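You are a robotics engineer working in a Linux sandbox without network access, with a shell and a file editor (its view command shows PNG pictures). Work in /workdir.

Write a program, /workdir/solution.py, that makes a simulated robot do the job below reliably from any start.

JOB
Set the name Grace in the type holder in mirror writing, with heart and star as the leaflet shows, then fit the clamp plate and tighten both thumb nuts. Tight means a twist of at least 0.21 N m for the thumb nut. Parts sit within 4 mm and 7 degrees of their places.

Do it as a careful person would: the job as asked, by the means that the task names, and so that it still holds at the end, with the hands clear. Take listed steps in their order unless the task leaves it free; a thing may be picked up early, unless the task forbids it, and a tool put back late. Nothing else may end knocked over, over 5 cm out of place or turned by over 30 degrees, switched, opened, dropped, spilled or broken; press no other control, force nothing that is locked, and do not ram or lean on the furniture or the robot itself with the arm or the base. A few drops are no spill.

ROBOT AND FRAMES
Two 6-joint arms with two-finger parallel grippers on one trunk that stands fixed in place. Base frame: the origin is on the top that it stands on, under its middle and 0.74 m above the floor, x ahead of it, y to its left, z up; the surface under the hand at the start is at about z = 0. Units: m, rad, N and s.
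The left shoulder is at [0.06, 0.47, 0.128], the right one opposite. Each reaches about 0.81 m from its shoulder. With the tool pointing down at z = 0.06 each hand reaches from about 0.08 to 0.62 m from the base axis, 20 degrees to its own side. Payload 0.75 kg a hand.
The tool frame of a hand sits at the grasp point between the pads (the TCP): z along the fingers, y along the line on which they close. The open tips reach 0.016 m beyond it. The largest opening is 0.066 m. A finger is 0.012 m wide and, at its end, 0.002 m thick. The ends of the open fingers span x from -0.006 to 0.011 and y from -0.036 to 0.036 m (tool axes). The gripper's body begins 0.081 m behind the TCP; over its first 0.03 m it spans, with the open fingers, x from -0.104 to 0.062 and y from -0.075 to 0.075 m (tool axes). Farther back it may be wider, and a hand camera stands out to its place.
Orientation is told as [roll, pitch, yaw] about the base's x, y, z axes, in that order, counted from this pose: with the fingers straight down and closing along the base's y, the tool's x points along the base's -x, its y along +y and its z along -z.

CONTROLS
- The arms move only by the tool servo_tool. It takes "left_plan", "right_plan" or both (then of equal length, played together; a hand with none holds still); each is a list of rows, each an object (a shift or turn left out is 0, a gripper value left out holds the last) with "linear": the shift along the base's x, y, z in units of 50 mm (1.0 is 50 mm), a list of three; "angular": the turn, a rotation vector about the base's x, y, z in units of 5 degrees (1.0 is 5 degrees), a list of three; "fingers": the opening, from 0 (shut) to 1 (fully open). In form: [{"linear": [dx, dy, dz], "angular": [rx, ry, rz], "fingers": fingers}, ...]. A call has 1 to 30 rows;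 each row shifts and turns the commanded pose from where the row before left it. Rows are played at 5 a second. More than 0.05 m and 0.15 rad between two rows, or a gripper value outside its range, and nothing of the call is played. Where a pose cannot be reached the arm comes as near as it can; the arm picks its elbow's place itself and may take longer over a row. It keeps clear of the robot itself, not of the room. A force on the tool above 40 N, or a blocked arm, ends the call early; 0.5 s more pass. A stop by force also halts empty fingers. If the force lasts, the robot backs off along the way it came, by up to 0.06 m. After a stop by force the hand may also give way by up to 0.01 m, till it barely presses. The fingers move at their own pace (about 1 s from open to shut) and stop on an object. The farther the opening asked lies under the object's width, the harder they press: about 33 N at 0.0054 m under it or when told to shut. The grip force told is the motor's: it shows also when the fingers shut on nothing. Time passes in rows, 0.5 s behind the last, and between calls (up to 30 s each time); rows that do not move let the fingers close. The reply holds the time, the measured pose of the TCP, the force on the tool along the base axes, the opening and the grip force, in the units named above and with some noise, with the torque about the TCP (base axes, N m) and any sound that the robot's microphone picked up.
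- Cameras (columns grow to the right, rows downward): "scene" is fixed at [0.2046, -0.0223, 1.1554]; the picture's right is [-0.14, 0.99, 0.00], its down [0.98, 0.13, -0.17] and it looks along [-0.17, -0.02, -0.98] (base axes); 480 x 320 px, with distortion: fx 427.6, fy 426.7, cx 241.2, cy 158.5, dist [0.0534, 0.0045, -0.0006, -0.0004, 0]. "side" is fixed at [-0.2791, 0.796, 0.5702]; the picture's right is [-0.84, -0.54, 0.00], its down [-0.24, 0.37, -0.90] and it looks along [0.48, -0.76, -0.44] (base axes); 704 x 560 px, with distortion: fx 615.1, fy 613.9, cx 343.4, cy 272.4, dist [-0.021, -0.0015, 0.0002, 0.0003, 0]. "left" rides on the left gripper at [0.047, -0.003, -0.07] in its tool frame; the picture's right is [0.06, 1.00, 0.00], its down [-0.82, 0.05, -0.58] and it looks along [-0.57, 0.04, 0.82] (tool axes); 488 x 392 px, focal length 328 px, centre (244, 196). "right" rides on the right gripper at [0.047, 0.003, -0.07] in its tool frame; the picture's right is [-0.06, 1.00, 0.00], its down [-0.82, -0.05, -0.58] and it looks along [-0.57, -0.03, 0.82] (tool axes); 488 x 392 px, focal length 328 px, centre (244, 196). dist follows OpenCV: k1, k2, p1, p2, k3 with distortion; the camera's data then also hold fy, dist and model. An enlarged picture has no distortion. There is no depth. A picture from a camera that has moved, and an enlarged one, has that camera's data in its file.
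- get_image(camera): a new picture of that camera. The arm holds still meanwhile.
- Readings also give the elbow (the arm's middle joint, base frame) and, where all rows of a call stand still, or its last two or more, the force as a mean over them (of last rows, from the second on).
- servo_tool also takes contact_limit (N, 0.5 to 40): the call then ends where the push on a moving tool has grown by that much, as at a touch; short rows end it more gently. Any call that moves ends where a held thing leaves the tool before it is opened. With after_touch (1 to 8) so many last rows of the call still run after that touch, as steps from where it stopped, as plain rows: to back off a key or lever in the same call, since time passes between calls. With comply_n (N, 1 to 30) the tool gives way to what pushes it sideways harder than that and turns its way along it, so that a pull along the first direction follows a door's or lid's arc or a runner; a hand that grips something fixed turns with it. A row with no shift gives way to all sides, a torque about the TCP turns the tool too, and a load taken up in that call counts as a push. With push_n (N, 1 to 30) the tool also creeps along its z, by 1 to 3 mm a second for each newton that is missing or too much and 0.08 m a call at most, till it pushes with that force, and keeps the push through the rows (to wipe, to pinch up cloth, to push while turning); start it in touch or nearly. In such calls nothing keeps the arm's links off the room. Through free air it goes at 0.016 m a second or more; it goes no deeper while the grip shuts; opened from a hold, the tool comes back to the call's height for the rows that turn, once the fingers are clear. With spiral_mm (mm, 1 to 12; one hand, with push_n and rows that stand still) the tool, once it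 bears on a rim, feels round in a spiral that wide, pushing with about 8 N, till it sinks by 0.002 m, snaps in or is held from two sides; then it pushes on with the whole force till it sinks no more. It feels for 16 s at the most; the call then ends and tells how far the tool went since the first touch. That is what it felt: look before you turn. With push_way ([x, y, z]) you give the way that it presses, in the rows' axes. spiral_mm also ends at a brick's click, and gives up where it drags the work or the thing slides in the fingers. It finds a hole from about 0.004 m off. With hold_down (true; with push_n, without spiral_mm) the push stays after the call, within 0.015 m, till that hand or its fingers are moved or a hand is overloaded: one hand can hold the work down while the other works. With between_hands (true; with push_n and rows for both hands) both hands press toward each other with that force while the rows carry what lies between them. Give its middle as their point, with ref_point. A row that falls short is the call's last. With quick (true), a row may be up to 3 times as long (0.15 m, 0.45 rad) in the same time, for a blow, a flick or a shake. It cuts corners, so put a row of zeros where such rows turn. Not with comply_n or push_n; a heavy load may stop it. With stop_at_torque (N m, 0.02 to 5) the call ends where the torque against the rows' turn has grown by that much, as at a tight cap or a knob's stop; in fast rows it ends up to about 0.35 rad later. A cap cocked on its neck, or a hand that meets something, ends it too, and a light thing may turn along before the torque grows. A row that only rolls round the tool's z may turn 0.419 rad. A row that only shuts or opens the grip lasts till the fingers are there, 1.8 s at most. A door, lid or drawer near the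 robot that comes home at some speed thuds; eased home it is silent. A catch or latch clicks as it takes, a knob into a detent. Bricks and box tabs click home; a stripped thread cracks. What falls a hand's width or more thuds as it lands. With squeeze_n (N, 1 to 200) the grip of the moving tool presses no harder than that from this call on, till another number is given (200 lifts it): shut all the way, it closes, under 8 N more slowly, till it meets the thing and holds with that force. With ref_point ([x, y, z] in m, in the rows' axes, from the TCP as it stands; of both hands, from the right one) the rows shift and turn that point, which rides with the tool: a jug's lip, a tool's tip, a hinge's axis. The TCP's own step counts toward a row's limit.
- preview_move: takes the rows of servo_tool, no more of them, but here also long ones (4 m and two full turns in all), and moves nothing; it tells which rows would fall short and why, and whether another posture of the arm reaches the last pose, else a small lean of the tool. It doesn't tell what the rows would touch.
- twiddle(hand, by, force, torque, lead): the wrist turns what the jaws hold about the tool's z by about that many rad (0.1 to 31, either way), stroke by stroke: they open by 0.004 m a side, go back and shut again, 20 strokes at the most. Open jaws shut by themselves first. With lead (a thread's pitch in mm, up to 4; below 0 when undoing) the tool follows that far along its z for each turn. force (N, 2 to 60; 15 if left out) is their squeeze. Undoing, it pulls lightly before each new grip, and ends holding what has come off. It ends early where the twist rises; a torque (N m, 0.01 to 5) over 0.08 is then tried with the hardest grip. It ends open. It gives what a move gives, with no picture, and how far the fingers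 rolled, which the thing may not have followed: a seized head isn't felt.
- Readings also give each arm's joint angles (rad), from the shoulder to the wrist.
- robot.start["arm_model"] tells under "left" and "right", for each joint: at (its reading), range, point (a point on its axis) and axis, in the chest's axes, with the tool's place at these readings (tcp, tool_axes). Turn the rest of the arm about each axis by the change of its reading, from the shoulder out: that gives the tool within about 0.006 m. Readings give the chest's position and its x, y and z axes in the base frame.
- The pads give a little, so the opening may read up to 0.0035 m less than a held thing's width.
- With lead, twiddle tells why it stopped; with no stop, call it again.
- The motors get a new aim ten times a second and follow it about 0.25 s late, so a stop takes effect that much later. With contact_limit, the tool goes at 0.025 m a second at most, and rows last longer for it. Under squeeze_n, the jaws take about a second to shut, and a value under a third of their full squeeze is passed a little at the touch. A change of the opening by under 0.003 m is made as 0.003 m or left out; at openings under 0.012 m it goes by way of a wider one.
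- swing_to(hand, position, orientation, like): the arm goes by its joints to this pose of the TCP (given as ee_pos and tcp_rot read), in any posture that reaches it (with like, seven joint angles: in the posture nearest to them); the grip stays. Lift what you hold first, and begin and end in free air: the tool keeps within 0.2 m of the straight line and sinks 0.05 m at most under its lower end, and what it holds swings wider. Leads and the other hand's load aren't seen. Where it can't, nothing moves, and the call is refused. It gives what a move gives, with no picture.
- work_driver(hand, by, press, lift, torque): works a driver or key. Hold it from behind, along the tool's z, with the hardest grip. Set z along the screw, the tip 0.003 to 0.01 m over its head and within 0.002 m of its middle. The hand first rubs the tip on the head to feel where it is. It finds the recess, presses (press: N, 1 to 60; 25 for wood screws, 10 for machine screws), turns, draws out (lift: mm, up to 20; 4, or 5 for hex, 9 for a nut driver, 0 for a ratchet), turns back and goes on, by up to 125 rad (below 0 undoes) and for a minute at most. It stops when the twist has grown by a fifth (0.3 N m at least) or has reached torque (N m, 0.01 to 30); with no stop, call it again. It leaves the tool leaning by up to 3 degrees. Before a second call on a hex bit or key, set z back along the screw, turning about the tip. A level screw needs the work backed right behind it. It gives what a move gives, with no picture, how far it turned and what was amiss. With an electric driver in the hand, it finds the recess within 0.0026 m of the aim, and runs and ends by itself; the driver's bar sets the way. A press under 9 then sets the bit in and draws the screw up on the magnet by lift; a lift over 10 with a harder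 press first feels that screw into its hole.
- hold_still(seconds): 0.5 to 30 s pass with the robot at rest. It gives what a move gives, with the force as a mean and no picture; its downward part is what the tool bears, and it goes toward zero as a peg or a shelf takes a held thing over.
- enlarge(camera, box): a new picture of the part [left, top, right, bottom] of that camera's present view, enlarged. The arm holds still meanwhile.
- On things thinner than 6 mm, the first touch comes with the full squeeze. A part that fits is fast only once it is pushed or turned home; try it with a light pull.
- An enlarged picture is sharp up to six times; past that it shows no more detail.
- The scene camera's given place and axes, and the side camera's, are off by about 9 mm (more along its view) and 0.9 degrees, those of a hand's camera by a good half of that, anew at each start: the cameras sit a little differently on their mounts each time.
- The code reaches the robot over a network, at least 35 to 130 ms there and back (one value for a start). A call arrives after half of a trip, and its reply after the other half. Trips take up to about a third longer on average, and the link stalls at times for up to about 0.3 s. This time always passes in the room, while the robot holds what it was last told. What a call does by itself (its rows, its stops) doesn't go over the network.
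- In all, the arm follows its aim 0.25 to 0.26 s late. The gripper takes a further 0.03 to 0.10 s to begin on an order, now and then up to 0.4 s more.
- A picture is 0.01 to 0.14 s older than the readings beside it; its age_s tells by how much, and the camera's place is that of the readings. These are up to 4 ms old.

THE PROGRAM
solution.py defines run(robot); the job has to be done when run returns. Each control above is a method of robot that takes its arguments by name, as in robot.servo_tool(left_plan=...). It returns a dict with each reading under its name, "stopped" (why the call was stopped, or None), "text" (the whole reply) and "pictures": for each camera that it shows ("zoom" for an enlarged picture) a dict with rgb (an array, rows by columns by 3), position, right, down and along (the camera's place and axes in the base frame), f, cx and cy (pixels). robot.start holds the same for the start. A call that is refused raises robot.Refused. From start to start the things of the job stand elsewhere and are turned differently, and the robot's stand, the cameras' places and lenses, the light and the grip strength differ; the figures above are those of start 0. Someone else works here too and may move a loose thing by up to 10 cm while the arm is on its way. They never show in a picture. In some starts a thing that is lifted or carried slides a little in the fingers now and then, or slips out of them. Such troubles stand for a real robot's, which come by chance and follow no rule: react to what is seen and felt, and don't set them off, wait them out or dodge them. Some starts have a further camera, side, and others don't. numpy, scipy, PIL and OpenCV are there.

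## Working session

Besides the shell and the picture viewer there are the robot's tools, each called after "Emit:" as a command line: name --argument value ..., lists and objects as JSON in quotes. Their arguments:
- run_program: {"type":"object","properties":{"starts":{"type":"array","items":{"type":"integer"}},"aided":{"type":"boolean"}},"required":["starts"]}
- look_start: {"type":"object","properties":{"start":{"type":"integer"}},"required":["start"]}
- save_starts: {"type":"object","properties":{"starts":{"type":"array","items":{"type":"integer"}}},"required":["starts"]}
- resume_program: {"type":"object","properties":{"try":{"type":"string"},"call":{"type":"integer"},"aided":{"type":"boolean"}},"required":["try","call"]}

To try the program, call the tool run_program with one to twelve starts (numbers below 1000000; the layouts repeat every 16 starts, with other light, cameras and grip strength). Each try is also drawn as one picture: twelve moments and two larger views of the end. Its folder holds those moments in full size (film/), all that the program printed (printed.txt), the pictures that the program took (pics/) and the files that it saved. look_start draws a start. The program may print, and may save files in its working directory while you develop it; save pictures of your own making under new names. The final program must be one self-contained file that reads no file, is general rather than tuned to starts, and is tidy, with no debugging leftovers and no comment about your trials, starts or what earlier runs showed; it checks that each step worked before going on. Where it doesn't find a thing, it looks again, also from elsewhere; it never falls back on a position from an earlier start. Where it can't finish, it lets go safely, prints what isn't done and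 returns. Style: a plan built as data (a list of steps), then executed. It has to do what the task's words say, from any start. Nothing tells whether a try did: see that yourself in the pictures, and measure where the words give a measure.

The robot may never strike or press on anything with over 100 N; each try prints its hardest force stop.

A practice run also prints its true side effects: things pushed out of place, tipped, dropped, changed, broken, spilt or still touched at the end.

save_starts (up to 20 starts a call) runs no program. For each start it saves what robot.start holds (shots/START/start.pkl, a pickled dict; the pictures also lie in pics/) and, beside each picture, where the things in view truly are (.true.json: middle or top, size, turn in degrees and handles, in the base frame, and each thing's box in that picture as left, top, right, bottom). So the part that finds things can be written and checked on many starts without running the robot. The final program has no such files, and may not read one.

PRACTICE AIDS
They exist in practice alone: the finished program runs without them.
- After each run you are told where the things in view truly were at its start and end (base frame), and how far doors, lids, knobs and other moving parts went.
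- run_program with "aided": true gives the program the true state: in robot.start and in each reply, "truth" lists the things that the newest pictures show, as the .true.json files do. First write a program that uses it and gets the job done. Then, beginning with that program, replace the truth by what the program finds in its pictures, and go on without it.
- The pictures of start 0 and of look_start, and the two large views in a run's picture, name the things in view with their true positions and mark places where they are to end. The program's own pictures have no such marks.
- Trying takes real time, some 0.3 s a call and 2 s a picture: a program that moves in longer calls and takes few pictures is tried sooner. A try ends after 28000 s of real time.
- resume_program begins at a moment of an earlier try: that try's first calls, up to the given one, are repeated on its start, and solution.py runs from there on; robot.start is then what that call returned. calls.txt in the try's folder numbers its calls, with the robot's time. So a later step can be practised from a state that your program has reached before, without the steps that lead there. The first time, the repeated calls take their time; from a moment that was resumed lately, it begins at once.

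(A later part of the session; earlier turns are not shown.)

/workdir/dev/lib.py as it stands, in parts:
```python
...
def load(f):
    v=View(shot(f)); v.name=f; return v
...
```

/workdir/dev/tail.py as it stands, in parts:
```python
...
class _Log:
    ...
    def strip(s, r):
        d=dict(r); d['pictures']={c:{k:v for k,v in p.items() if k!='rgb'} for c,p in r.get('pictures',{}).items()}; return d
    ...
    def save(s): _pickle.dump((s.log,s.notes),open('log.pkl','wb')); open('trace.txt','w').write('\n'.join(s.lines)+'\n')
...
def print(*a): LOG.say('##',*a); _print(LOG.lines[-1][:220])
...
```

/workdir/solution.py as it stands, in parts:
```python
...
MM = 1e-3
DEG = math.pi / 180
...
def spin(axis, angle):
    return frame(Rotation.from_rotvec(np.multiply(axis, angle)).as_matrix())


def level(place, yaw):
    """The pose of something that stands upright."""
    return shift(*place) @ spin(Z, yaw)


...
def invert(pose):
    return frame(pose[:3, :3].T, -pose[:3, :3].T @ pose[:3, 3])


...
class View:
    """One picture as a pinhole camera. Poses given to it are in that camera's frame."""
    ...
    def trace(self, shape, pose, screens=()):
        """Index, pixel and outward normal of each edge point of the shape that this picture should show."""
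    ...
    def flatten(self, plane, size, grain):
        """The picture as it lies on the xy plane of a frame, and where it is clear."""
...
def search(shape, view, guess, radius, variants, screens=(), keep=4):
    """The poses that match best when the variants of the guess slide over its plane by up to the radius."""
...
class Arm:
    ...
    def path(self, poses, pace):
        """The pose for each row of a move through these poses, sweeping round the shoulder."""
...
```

View /workdir/runs/061_start175/film.png

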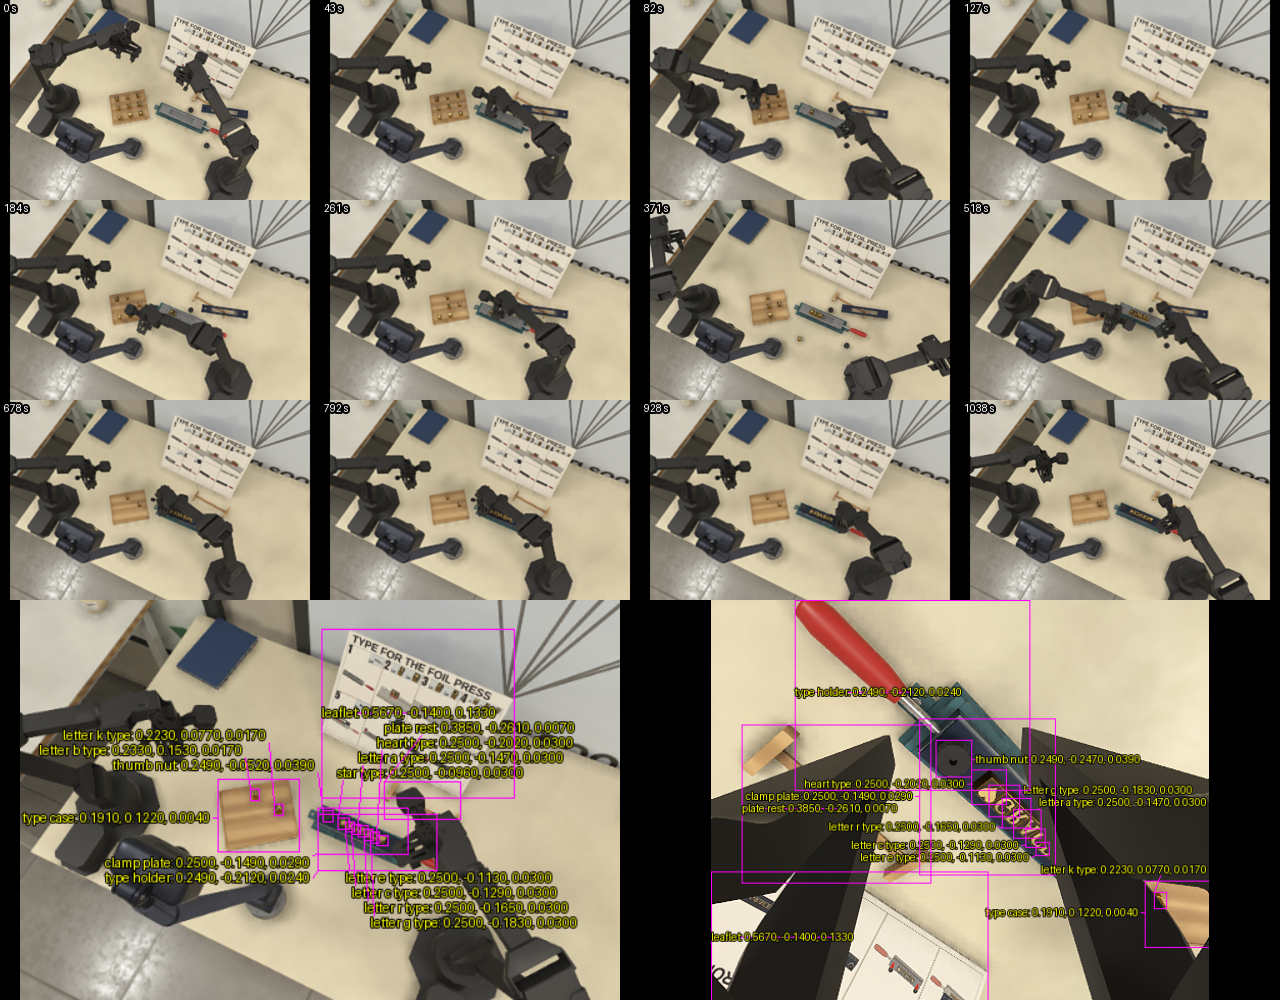

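```bash
cd /workdir && ls runs/061_start164/pics | head -60 | tr '\n' ' '; echo; ls runs/061_start164/pics | wc -l; f=$(ls runs/061_start164/pics/*zoom*.json | head -1); cat $f; echo; ls shots | tr '\n' ' '; ls shots/4 shots/4/pics; python3 -c "
import json;d=json.load(open('shots/4/pics/'+[f for f in __import__('os').listdir('shots/4/pics') if 'scene.true' in f][0]))
L=d if isinstance(d,list) else d.get('things',d)
print([t for t in L if 'leaf' in str(t)])"; cat runs/061_start164/printed.txt | cut -c1-200 | tail -5
```

```text
000_left.json 000_left.png 000_right.json 000_right.png 000_scene.json 000_scene.png 000_side.json 000_side.png 005_left.json 005_left.png 006_right.json 006_right.png 007_scene.json 007_scene.png 008_zoom.json 008_zoom.png 009_zoom.json 009_zoom.png 010_zoom.json 010_zoom.png 011_zoom.json 011_zoom.png 012_zoom.json 012_zoom.png 013_zoom.json 013_zoom.png 014_zoom.json 014_zoom.png 015_zoom.json 015_zoom.png 016_zoom.json 016_zoom.png 017_zoom.json 017_zoom.png 018_zoom.json 018_zoom.png 019_zoom.json 019_zoom.png 020_zoom.json 020_zoom.png 021_zoom.json 021_zoom.png 022_zoom.json 022_zoom.png 023_zoom.json 023_zoom.png 026_right.json 026_right.png 028_right.json 028_right.png 031_right.json 031_right.png 038_left.json 038_left.png 041_left.json 041_left.png 044_left.json 044_left.png 046_left.json 046_left.png 
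610
{"position": [0.0359, -0.1317, 1.0639], "right": [0.5312, -0.8473, 0.0], "down": [-0.831, -0.521, -0.1949], "along": [0.1651, 0.1035, -0.9808], "f": 1672.3, "cx": 932.9, "cy": 613.7, "age_s": 0.122}
0 1 10 11 12 13 14 15 16 17 18 19 2 20 21 22 23 24 25 26 27 28 29 3 30 31 32 33 34 35 4 5 6 7 8 9 shots/4:
pics
start.pkl

shots/4/pics:
000_left.json
000_left.png
000_left.true.json
000_right.json
000_right.png
000_right.true.json
000_scene.json
000_scene.png
000_scene.true.json
000_side.json
000_side.png
000_side.true.json
[{'name': 'leaflet', 'centre': [0.579, -0.151, 0.133], 'size': [0.42, 0.193, 0.265], 'yaw': -86.0, 'tilt': 0, 'foot_top_z': [0.0, 0.265], 'box': [213, -6, 379, 62]}]
Done.
```

```bash
cd /workdir && cat > dev/leaf.py <<'EOF'
import sys, json, glob, os, numpy as np, cv2
sys.path.insert(0, "/workdir")
from solution import *
from PIL import Image
def leaflet(layout):
    d = json.load(open(f"shots/{layout}/pics/000_scene.true.json"))
    L = d if isinstance(d, list) else d.get("things", d)
    t = [t for t in L if t.get("name") == "leaflet"]
    return t[0] if t else None
tiles = []
for run in sorted(glob.glob("runs/061_start*")) + [r for n in (160, 161, 162, 163) for r in glob.glob(f"runs/056_start{n}")]:
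    n = int(run.split("start")[1]); t = leaflet(n % 16)
    if t is None:
        for cam in ("side", "right", "left"):
            p = f"shots/{n % 16}/pics/000_{cam}.true.json"
            if os.path.exists(p):
                d = json.load(open(p)); L = d if isinstance(d, list) else d.get("things", d)
                t = t or next((x for x in L if x.get("name") == "leaflet"), None)
    plane = level(t["centre"], t["yaw"] * DEG) @ spin(X, math.radians(235))
    size, grain = (640, 480), 0.7 * MM
    out = np.zeros((480, 640, 3), np.float32)
    for j in sorted(glob.glob(run + "/pics/0[0-4]*_zoom.json"))[:25]:
        s = json.load(open(j)); s["rgb"] = np.array(Image.open(j[:-4] + "png").convert("RGB"))
        if s["position"][2] < 0.7: continue
        v = View(s); v.image = v.rgb.astype(np.float32)
        im, cl = v.flatten(invert(v.told) @ plane, size, grain); out[cl] = im[cl]
    out = out.clip(0, 255).astype(np.uint8); cv2.putText(out, str(n), (5, 25), 0, 0.8, (255, 0, 0), 2); tiles.append(out)
for k in range(0, len(tiles), 8):
    T = tiles[k:k + 8]
    Image.fromarray(np.vstack([np.hstack(T[i:i + 2]) for i in range(0, len(T), 2)])).save(f"tmp/leaf{k // 8}.png")
print(len(tiles))
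EOF
python3 dev/leaf.py
```

```text
16
```

View /workdir/tmp/leaf0.png

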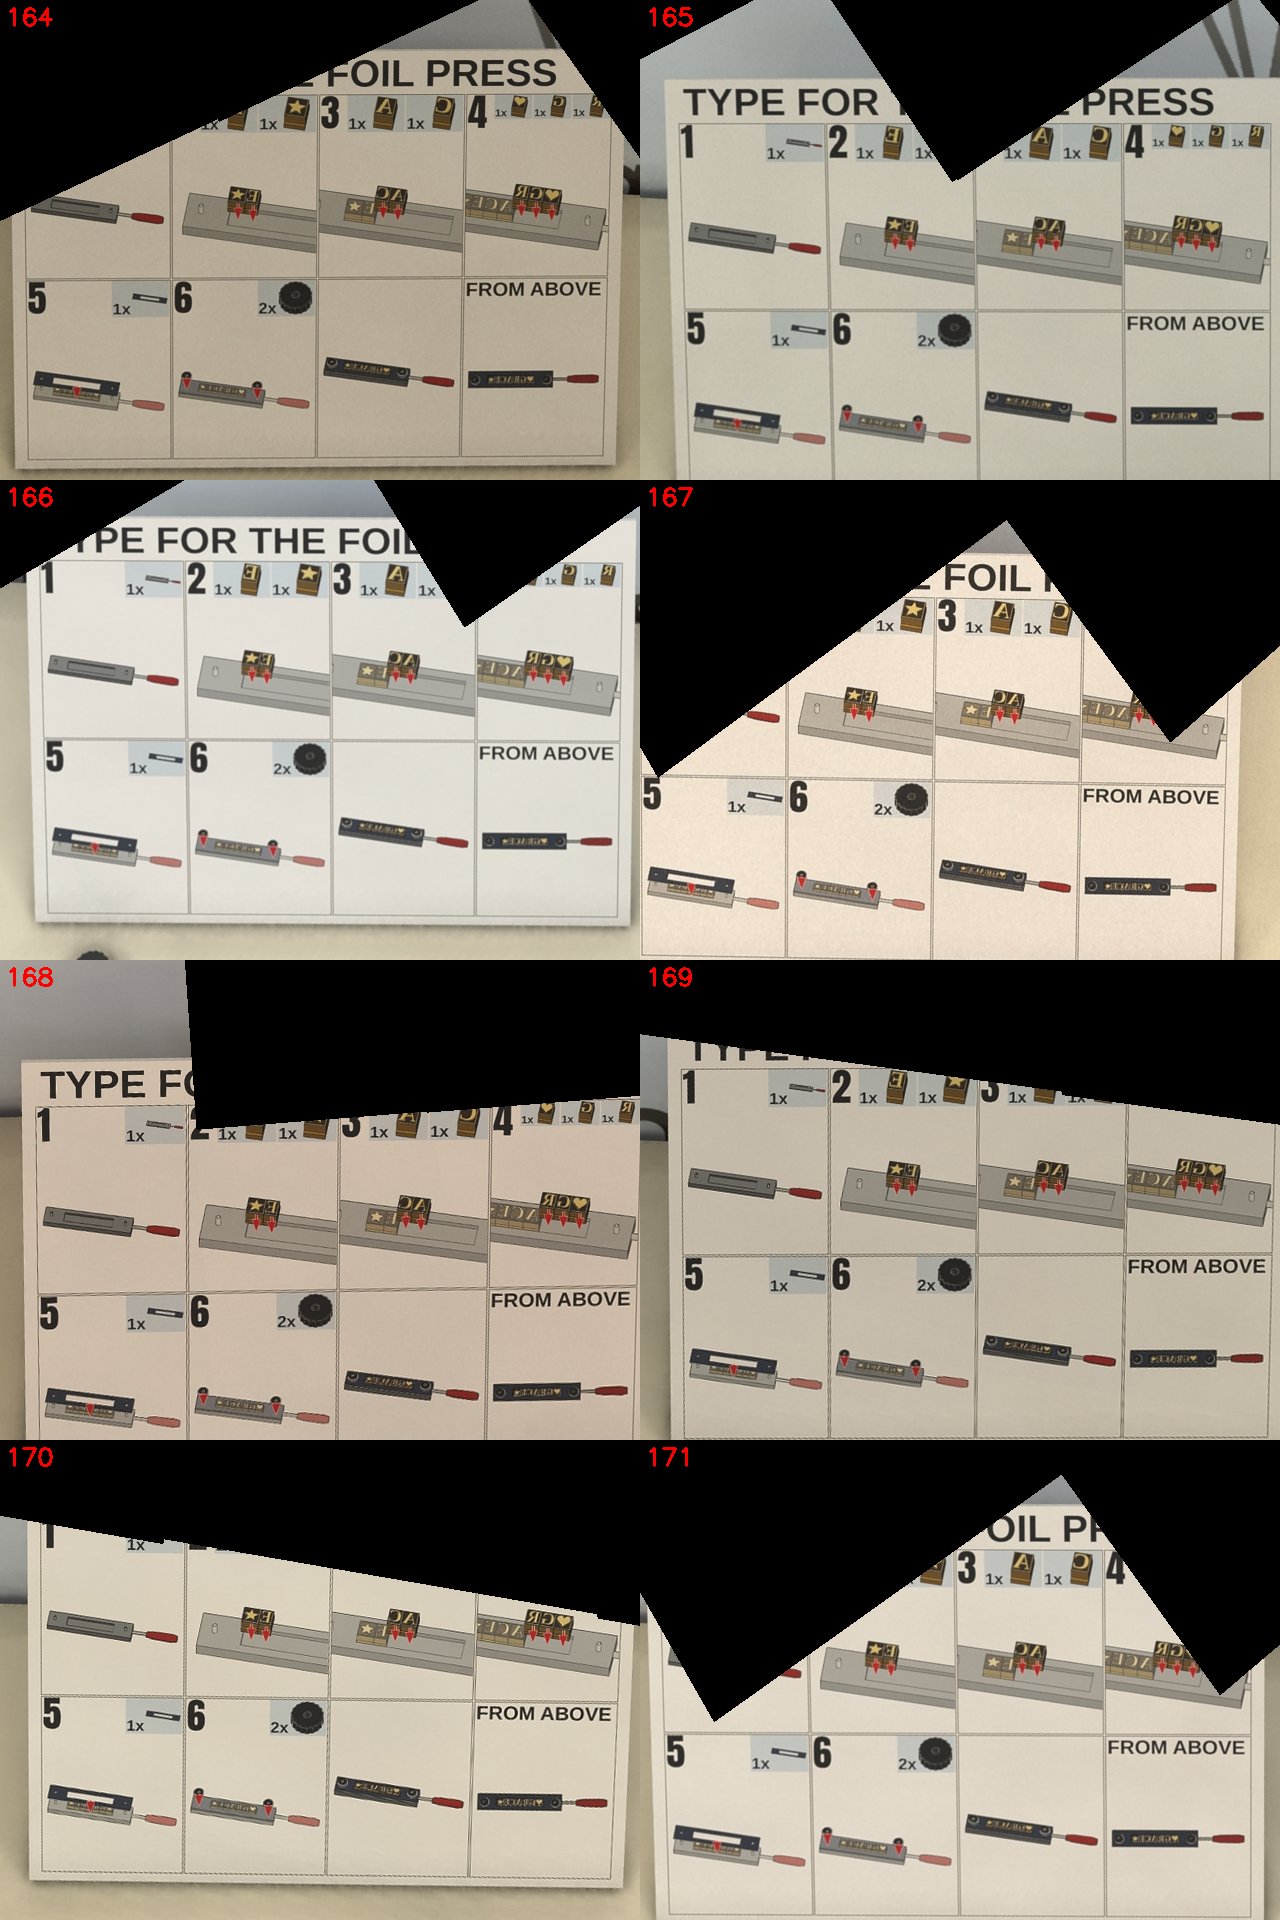

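View /workdir/tmp/leaf1.png

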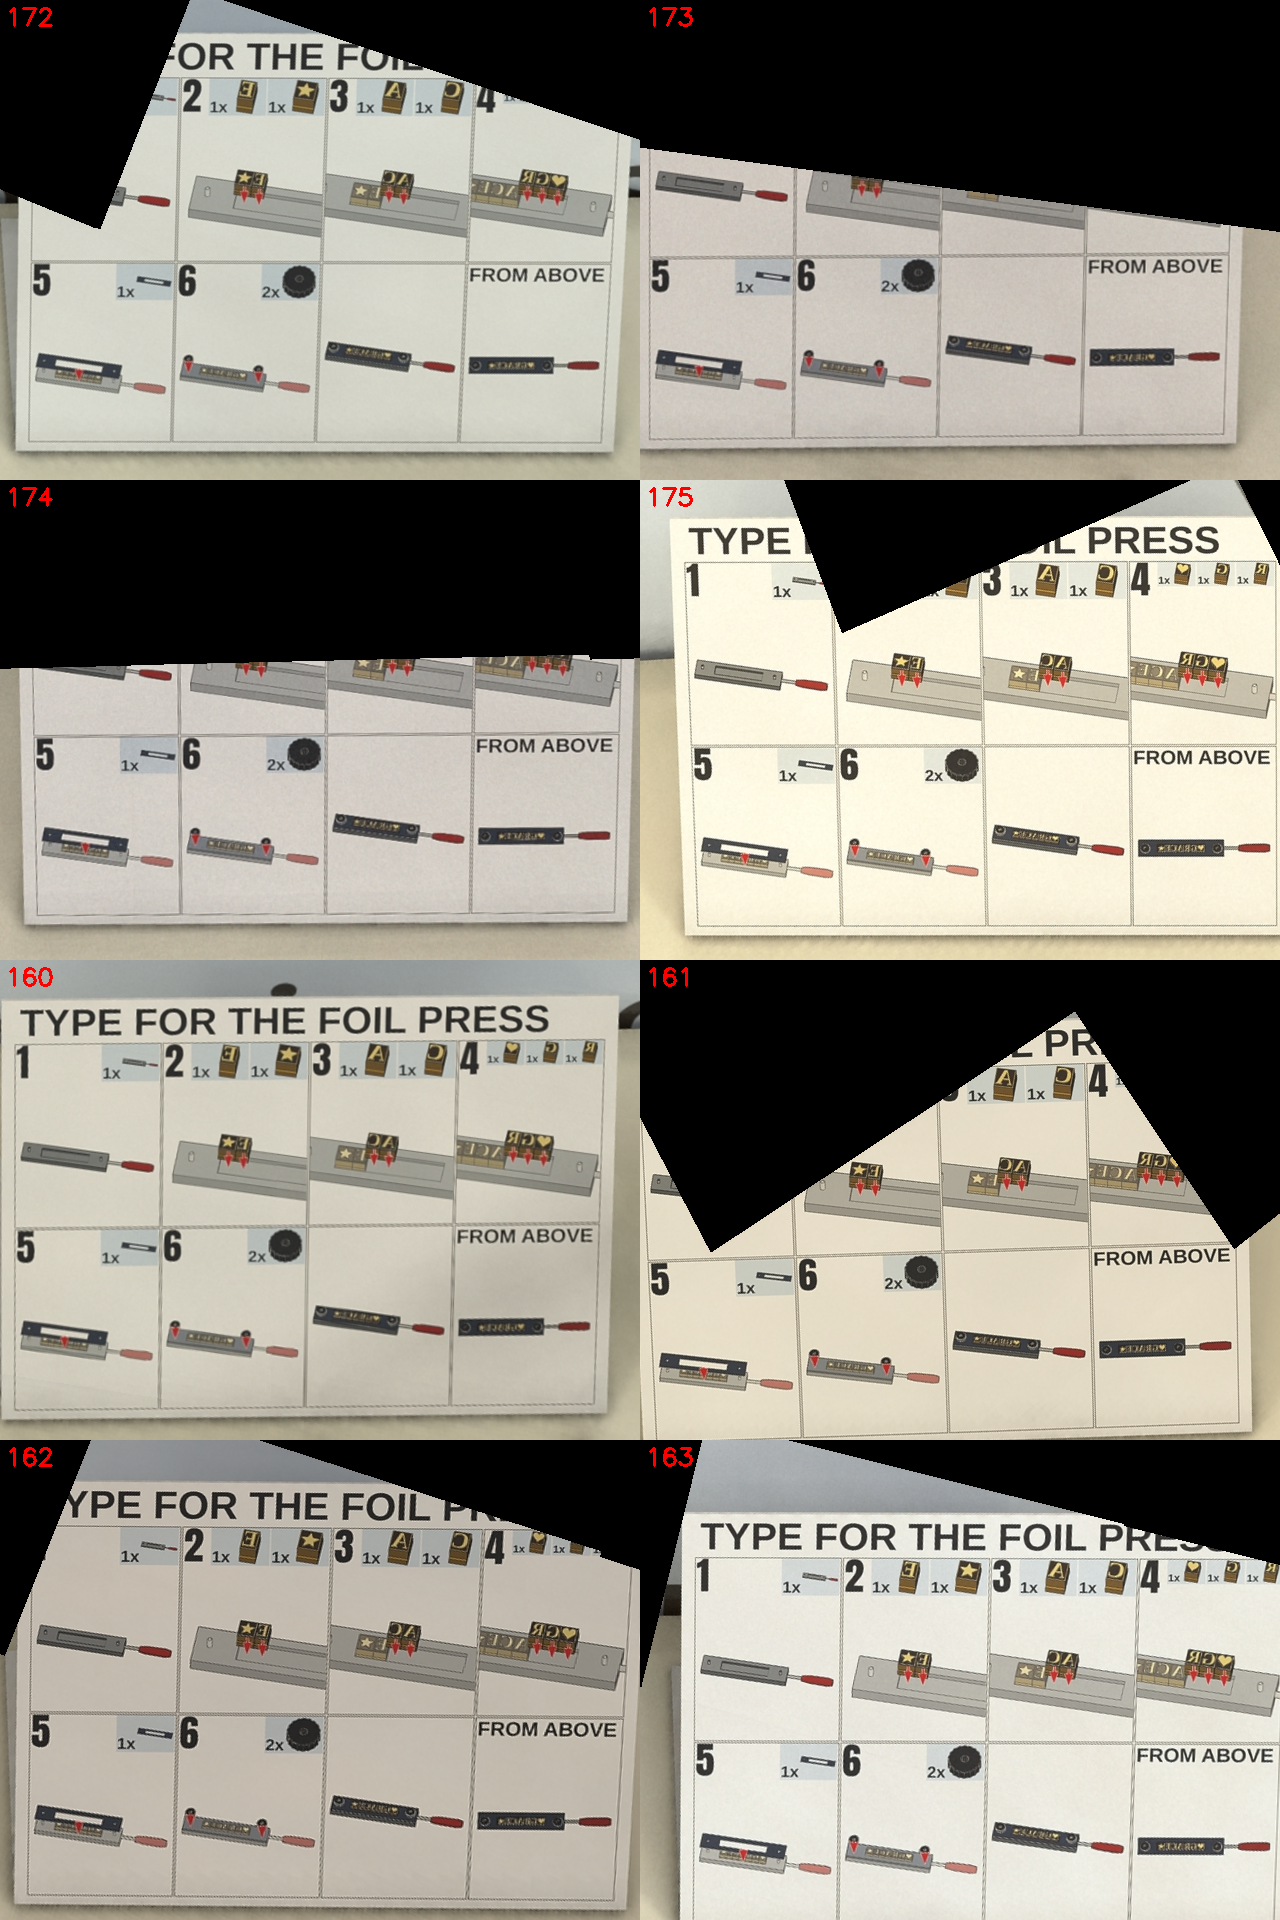

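```bash
cd /workdir && python3 - <<'EOF'
import glob,re,numpy as np
for run in sorted(glob.glob("runs/056_start*")):
    step=None; T={}
    for l in open(run+"/trace.txt"):
        if " STEP " in l: step=l.split("STEP ")[1].strip()
        m=re.search(r"roll (-?\d+) T (-?[\d.]+)",l)
        if m and step: T.setdefault(step,[]).append((int(m[1]),float(m[2])))
    out=[]
    for n in ("far nut","near nut"):
        free=[t for a,t in T.get("screw on the "+n,[]) if a==8][1:8]
        tight=[t for a,t in T.get("tighten the "+n,[]) if a>0][-3:]
        if tight: out.append("%s free %.3f last3 %s"%(n,np.median(free),tight))
    print(run[-3:],*out,sep=" | ")
EOF
echo; diff <(sed -n '/def stroke/,/def screw_on/p' runs/056_start152/solution.py) <(sed -n '/def stroke/,/def screw_on/p' solution.py) && echo "nut code same as in logged batch"; grep -n "SNUG, TIGHT" runs/056_start152/solution.py solution.py; grep -n -i -E "open\(|pickle|truth|debug|trial|start [0-9]|todo" solution.py; python3 -m pyflakes solution.py 2>&1 | head
```

```text
152 | far nut free 0.050 last3 [0.27, 0.32, 0.38] | near nut free 0.050 last3 [0.3, 0.32, 0.33]
153 | far nut free 0.070 last3 [0.31, 0.3, 0.39] | near nut free 0.050 last3 [0.25, 0.31, 0.34]
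154
155 | far nut free 0.030 last3 [0.29, 0.31, 0.34] | near nut free 0.050 last3 [0.11, 0.31, 0.36]
156 | far nut free 0.020 last3 [0.46, 0.48] | near nut free 0.040 last3 [0.36, 0.3, 0.32]
157 | far nut free 0.050 last3 [0.33, 0.34, 0.37] | near nut free 0.030 last3 [0.31, 0.3, 0.33]
158 | far nut free 0.060 last3 [0.29, 0.32, 0.33] | near nut free 0.050 last3 [0.31, 0.29, 0.39]
159 | far nut free 0.040 last3 [0.25, 0.37, 0.35] | near nut free 0.020 last3 [0.3, 0.32, 0.34]
160 | far nut free 0.040 last3 [0.3, 0.35, 0.38] | near nut free 0.030 last3 [0.28, 0.34, 0.36]
161 | far nut free 0.050 last3 [0.35, 0.31, 0.34] | near nut free 0.060 last3 [0.33, 0.35, 0.35]
162 | far nut free 0.050 last3 [0.43, 0.47, 0.49] | near nut free 0.060 last3 [0.3, 0.35, 0.35]
163 | far nut free 0.030 last3 [0.28, 0.34, 0.32] | near nut free 0.060 last3 [0.3, 0.34, 0.29]

nut code same as in logged batch
runs/056_start152/solution.py:1472:SNUG, TIGHT = 0.1, 0.31
solution.py:1472:SNUG, TIGHT = 0.1, 0.31
545:        """How far the truth lies from a reading. The lever holds a matrix for each entry that it depends on."""
1382:        def trial(way, turn):
1391:        trials = [trial(way, turn) for way, turn in product((name, *FALLEN[name]), QUARTERS)]
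1392:        _, share, way, pose = max(trials, key=lambda each: each[0])
python3.13: No module named pyflakes
```

```bash
cd /workdir && python3 - <<'EOF'
import glob,numpy as np
from PIL import Image, ImageDraw
T=[]
for run in sorted(glob.glob("runs/061_start*")):
    P=sorted(glob.glob(run+"/pics/*_right.png"),key=lambda p:int(p.split("/")[-1].split("_")[0]))
    a=Image.open(sorted(glob.glob(run+"/film/11_*"))[0]).convert("RGB"); a=a.resize((round(a.width*300/a.height),300))
    b=Image.open(P[-1]).convert("RGB").resize((373,300))
    t=Image.new("RGB",(a.width+373,300)); t.paste(a,(0,0)); t.paste(b,(a.width,0)); t=t.resize((820,300)); ImageDraw.Draw(t).text((4,4),run[-3:],fill=(255,0,0)); T.append(np.array(t))
Image.fromarray(np.vstack([np.hstack(T[i:i+2]) for i in range(0,12,2)])).save("tmp/ends.png")
EOF
for r in runs/061_start*; do cmp -s $r/solution.py solution.py || echo "differs $r"; done; echo slips $(cat runs/061_start*/printed.txt | grep -c "left the tool") in $(grep -l "left the tool" runs/061_start*/printed.txt | wc -l) tries, not-where $(cat runs/061_start*/printed.txt | grep -c "not where it was"), done $(grep -l "^Done" runs/061_start*/printed.txt | wc -l)
```

```text
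slips 6 in 5 tries, not-where 6, done 12
```

View /workdir/tmp/ends.png

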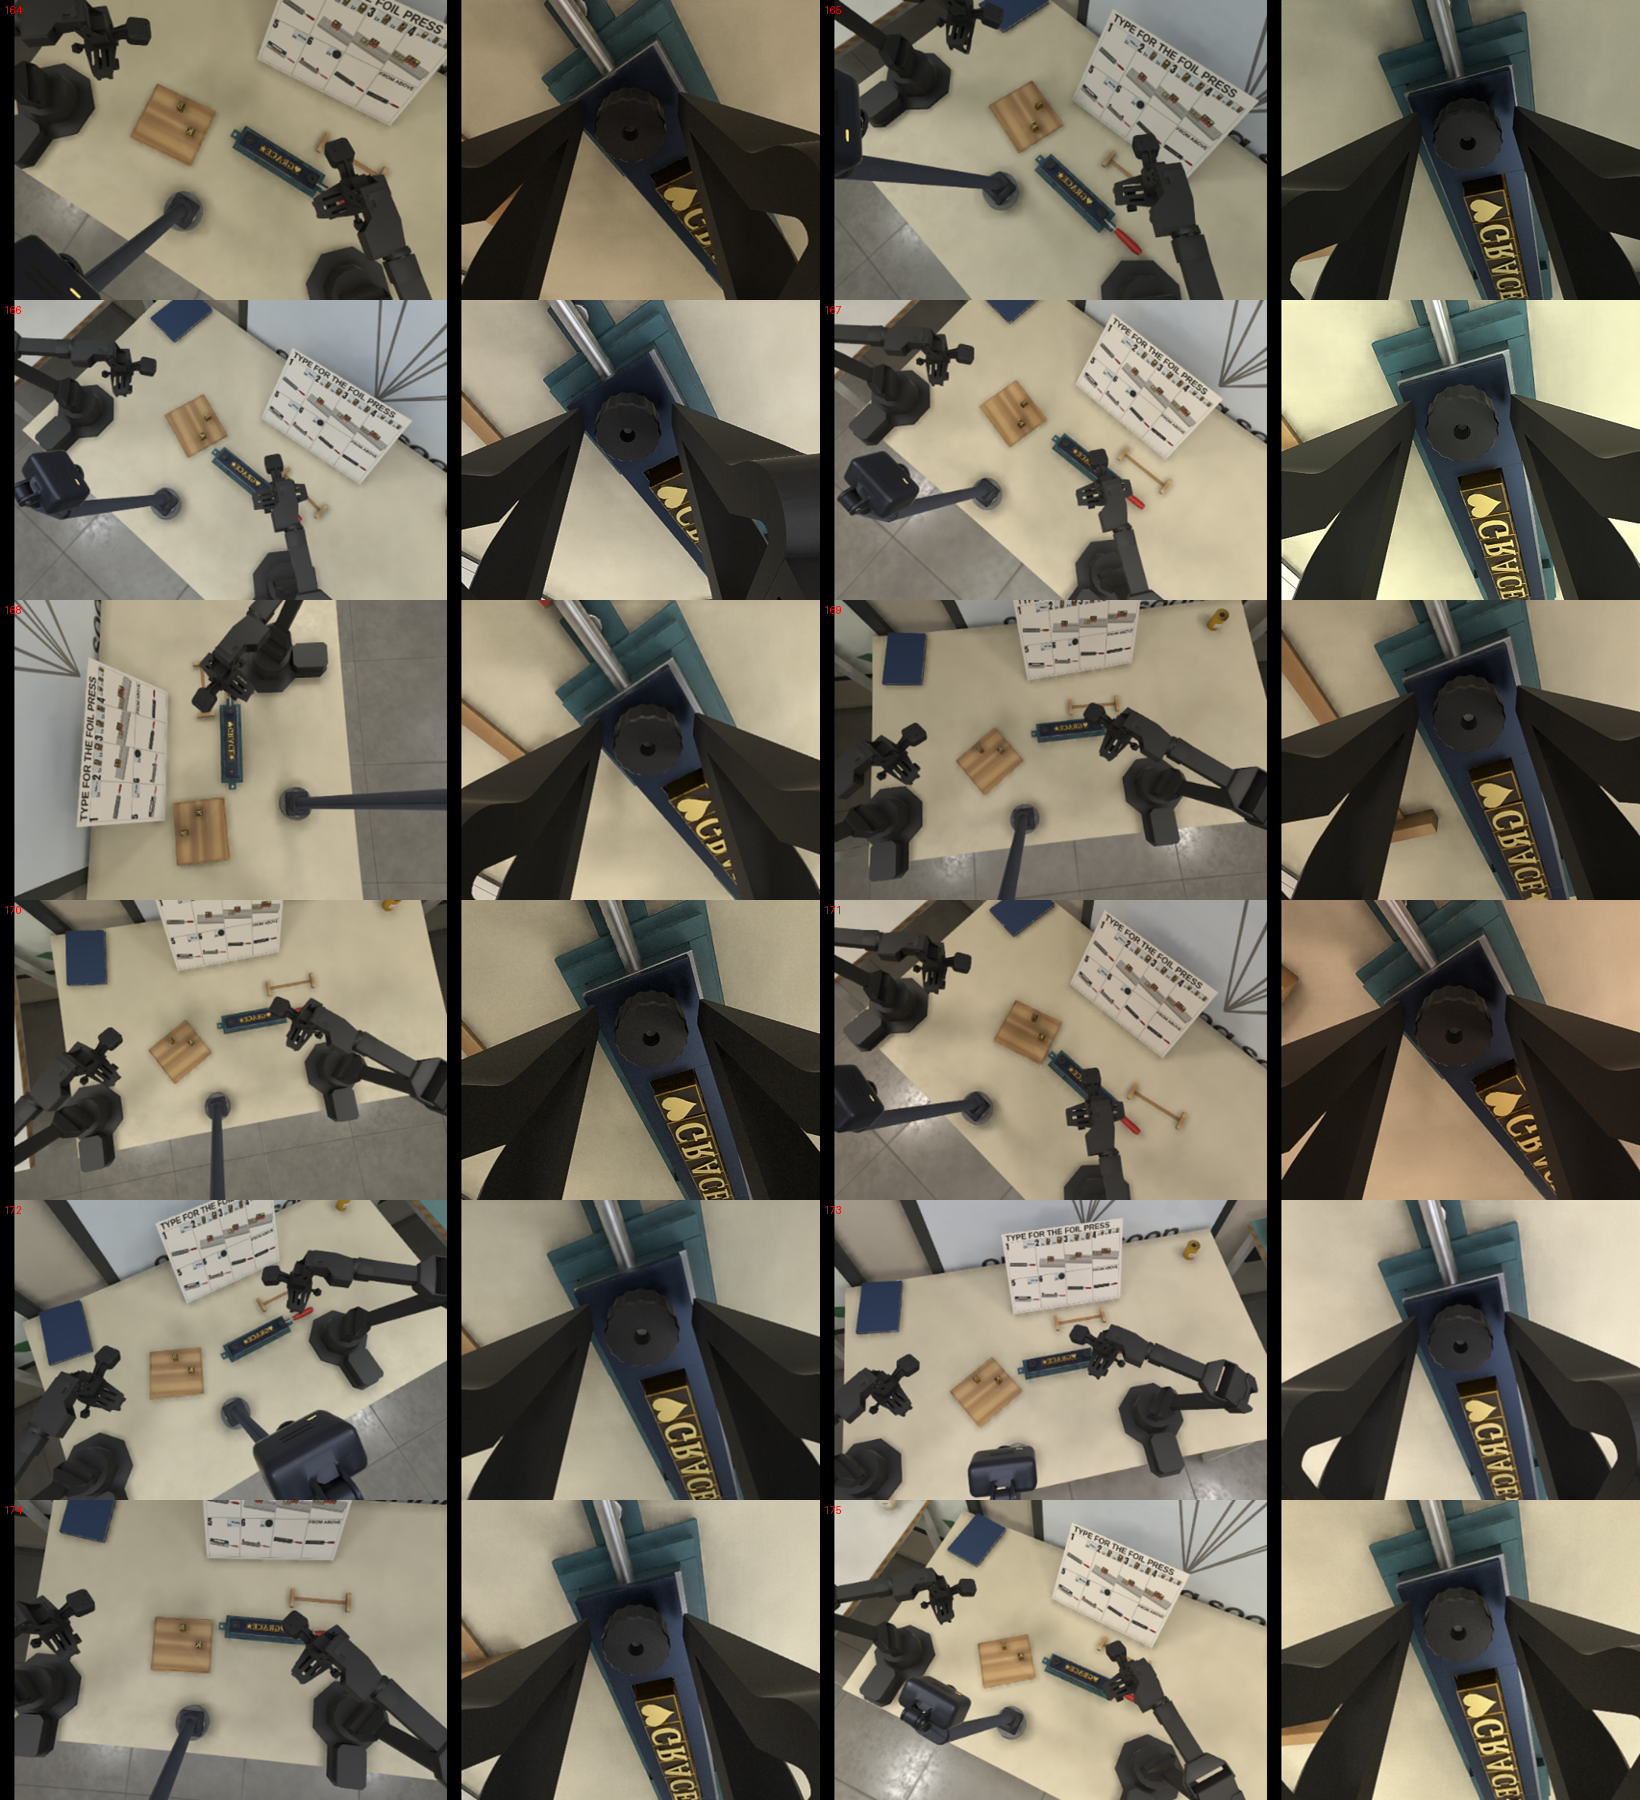

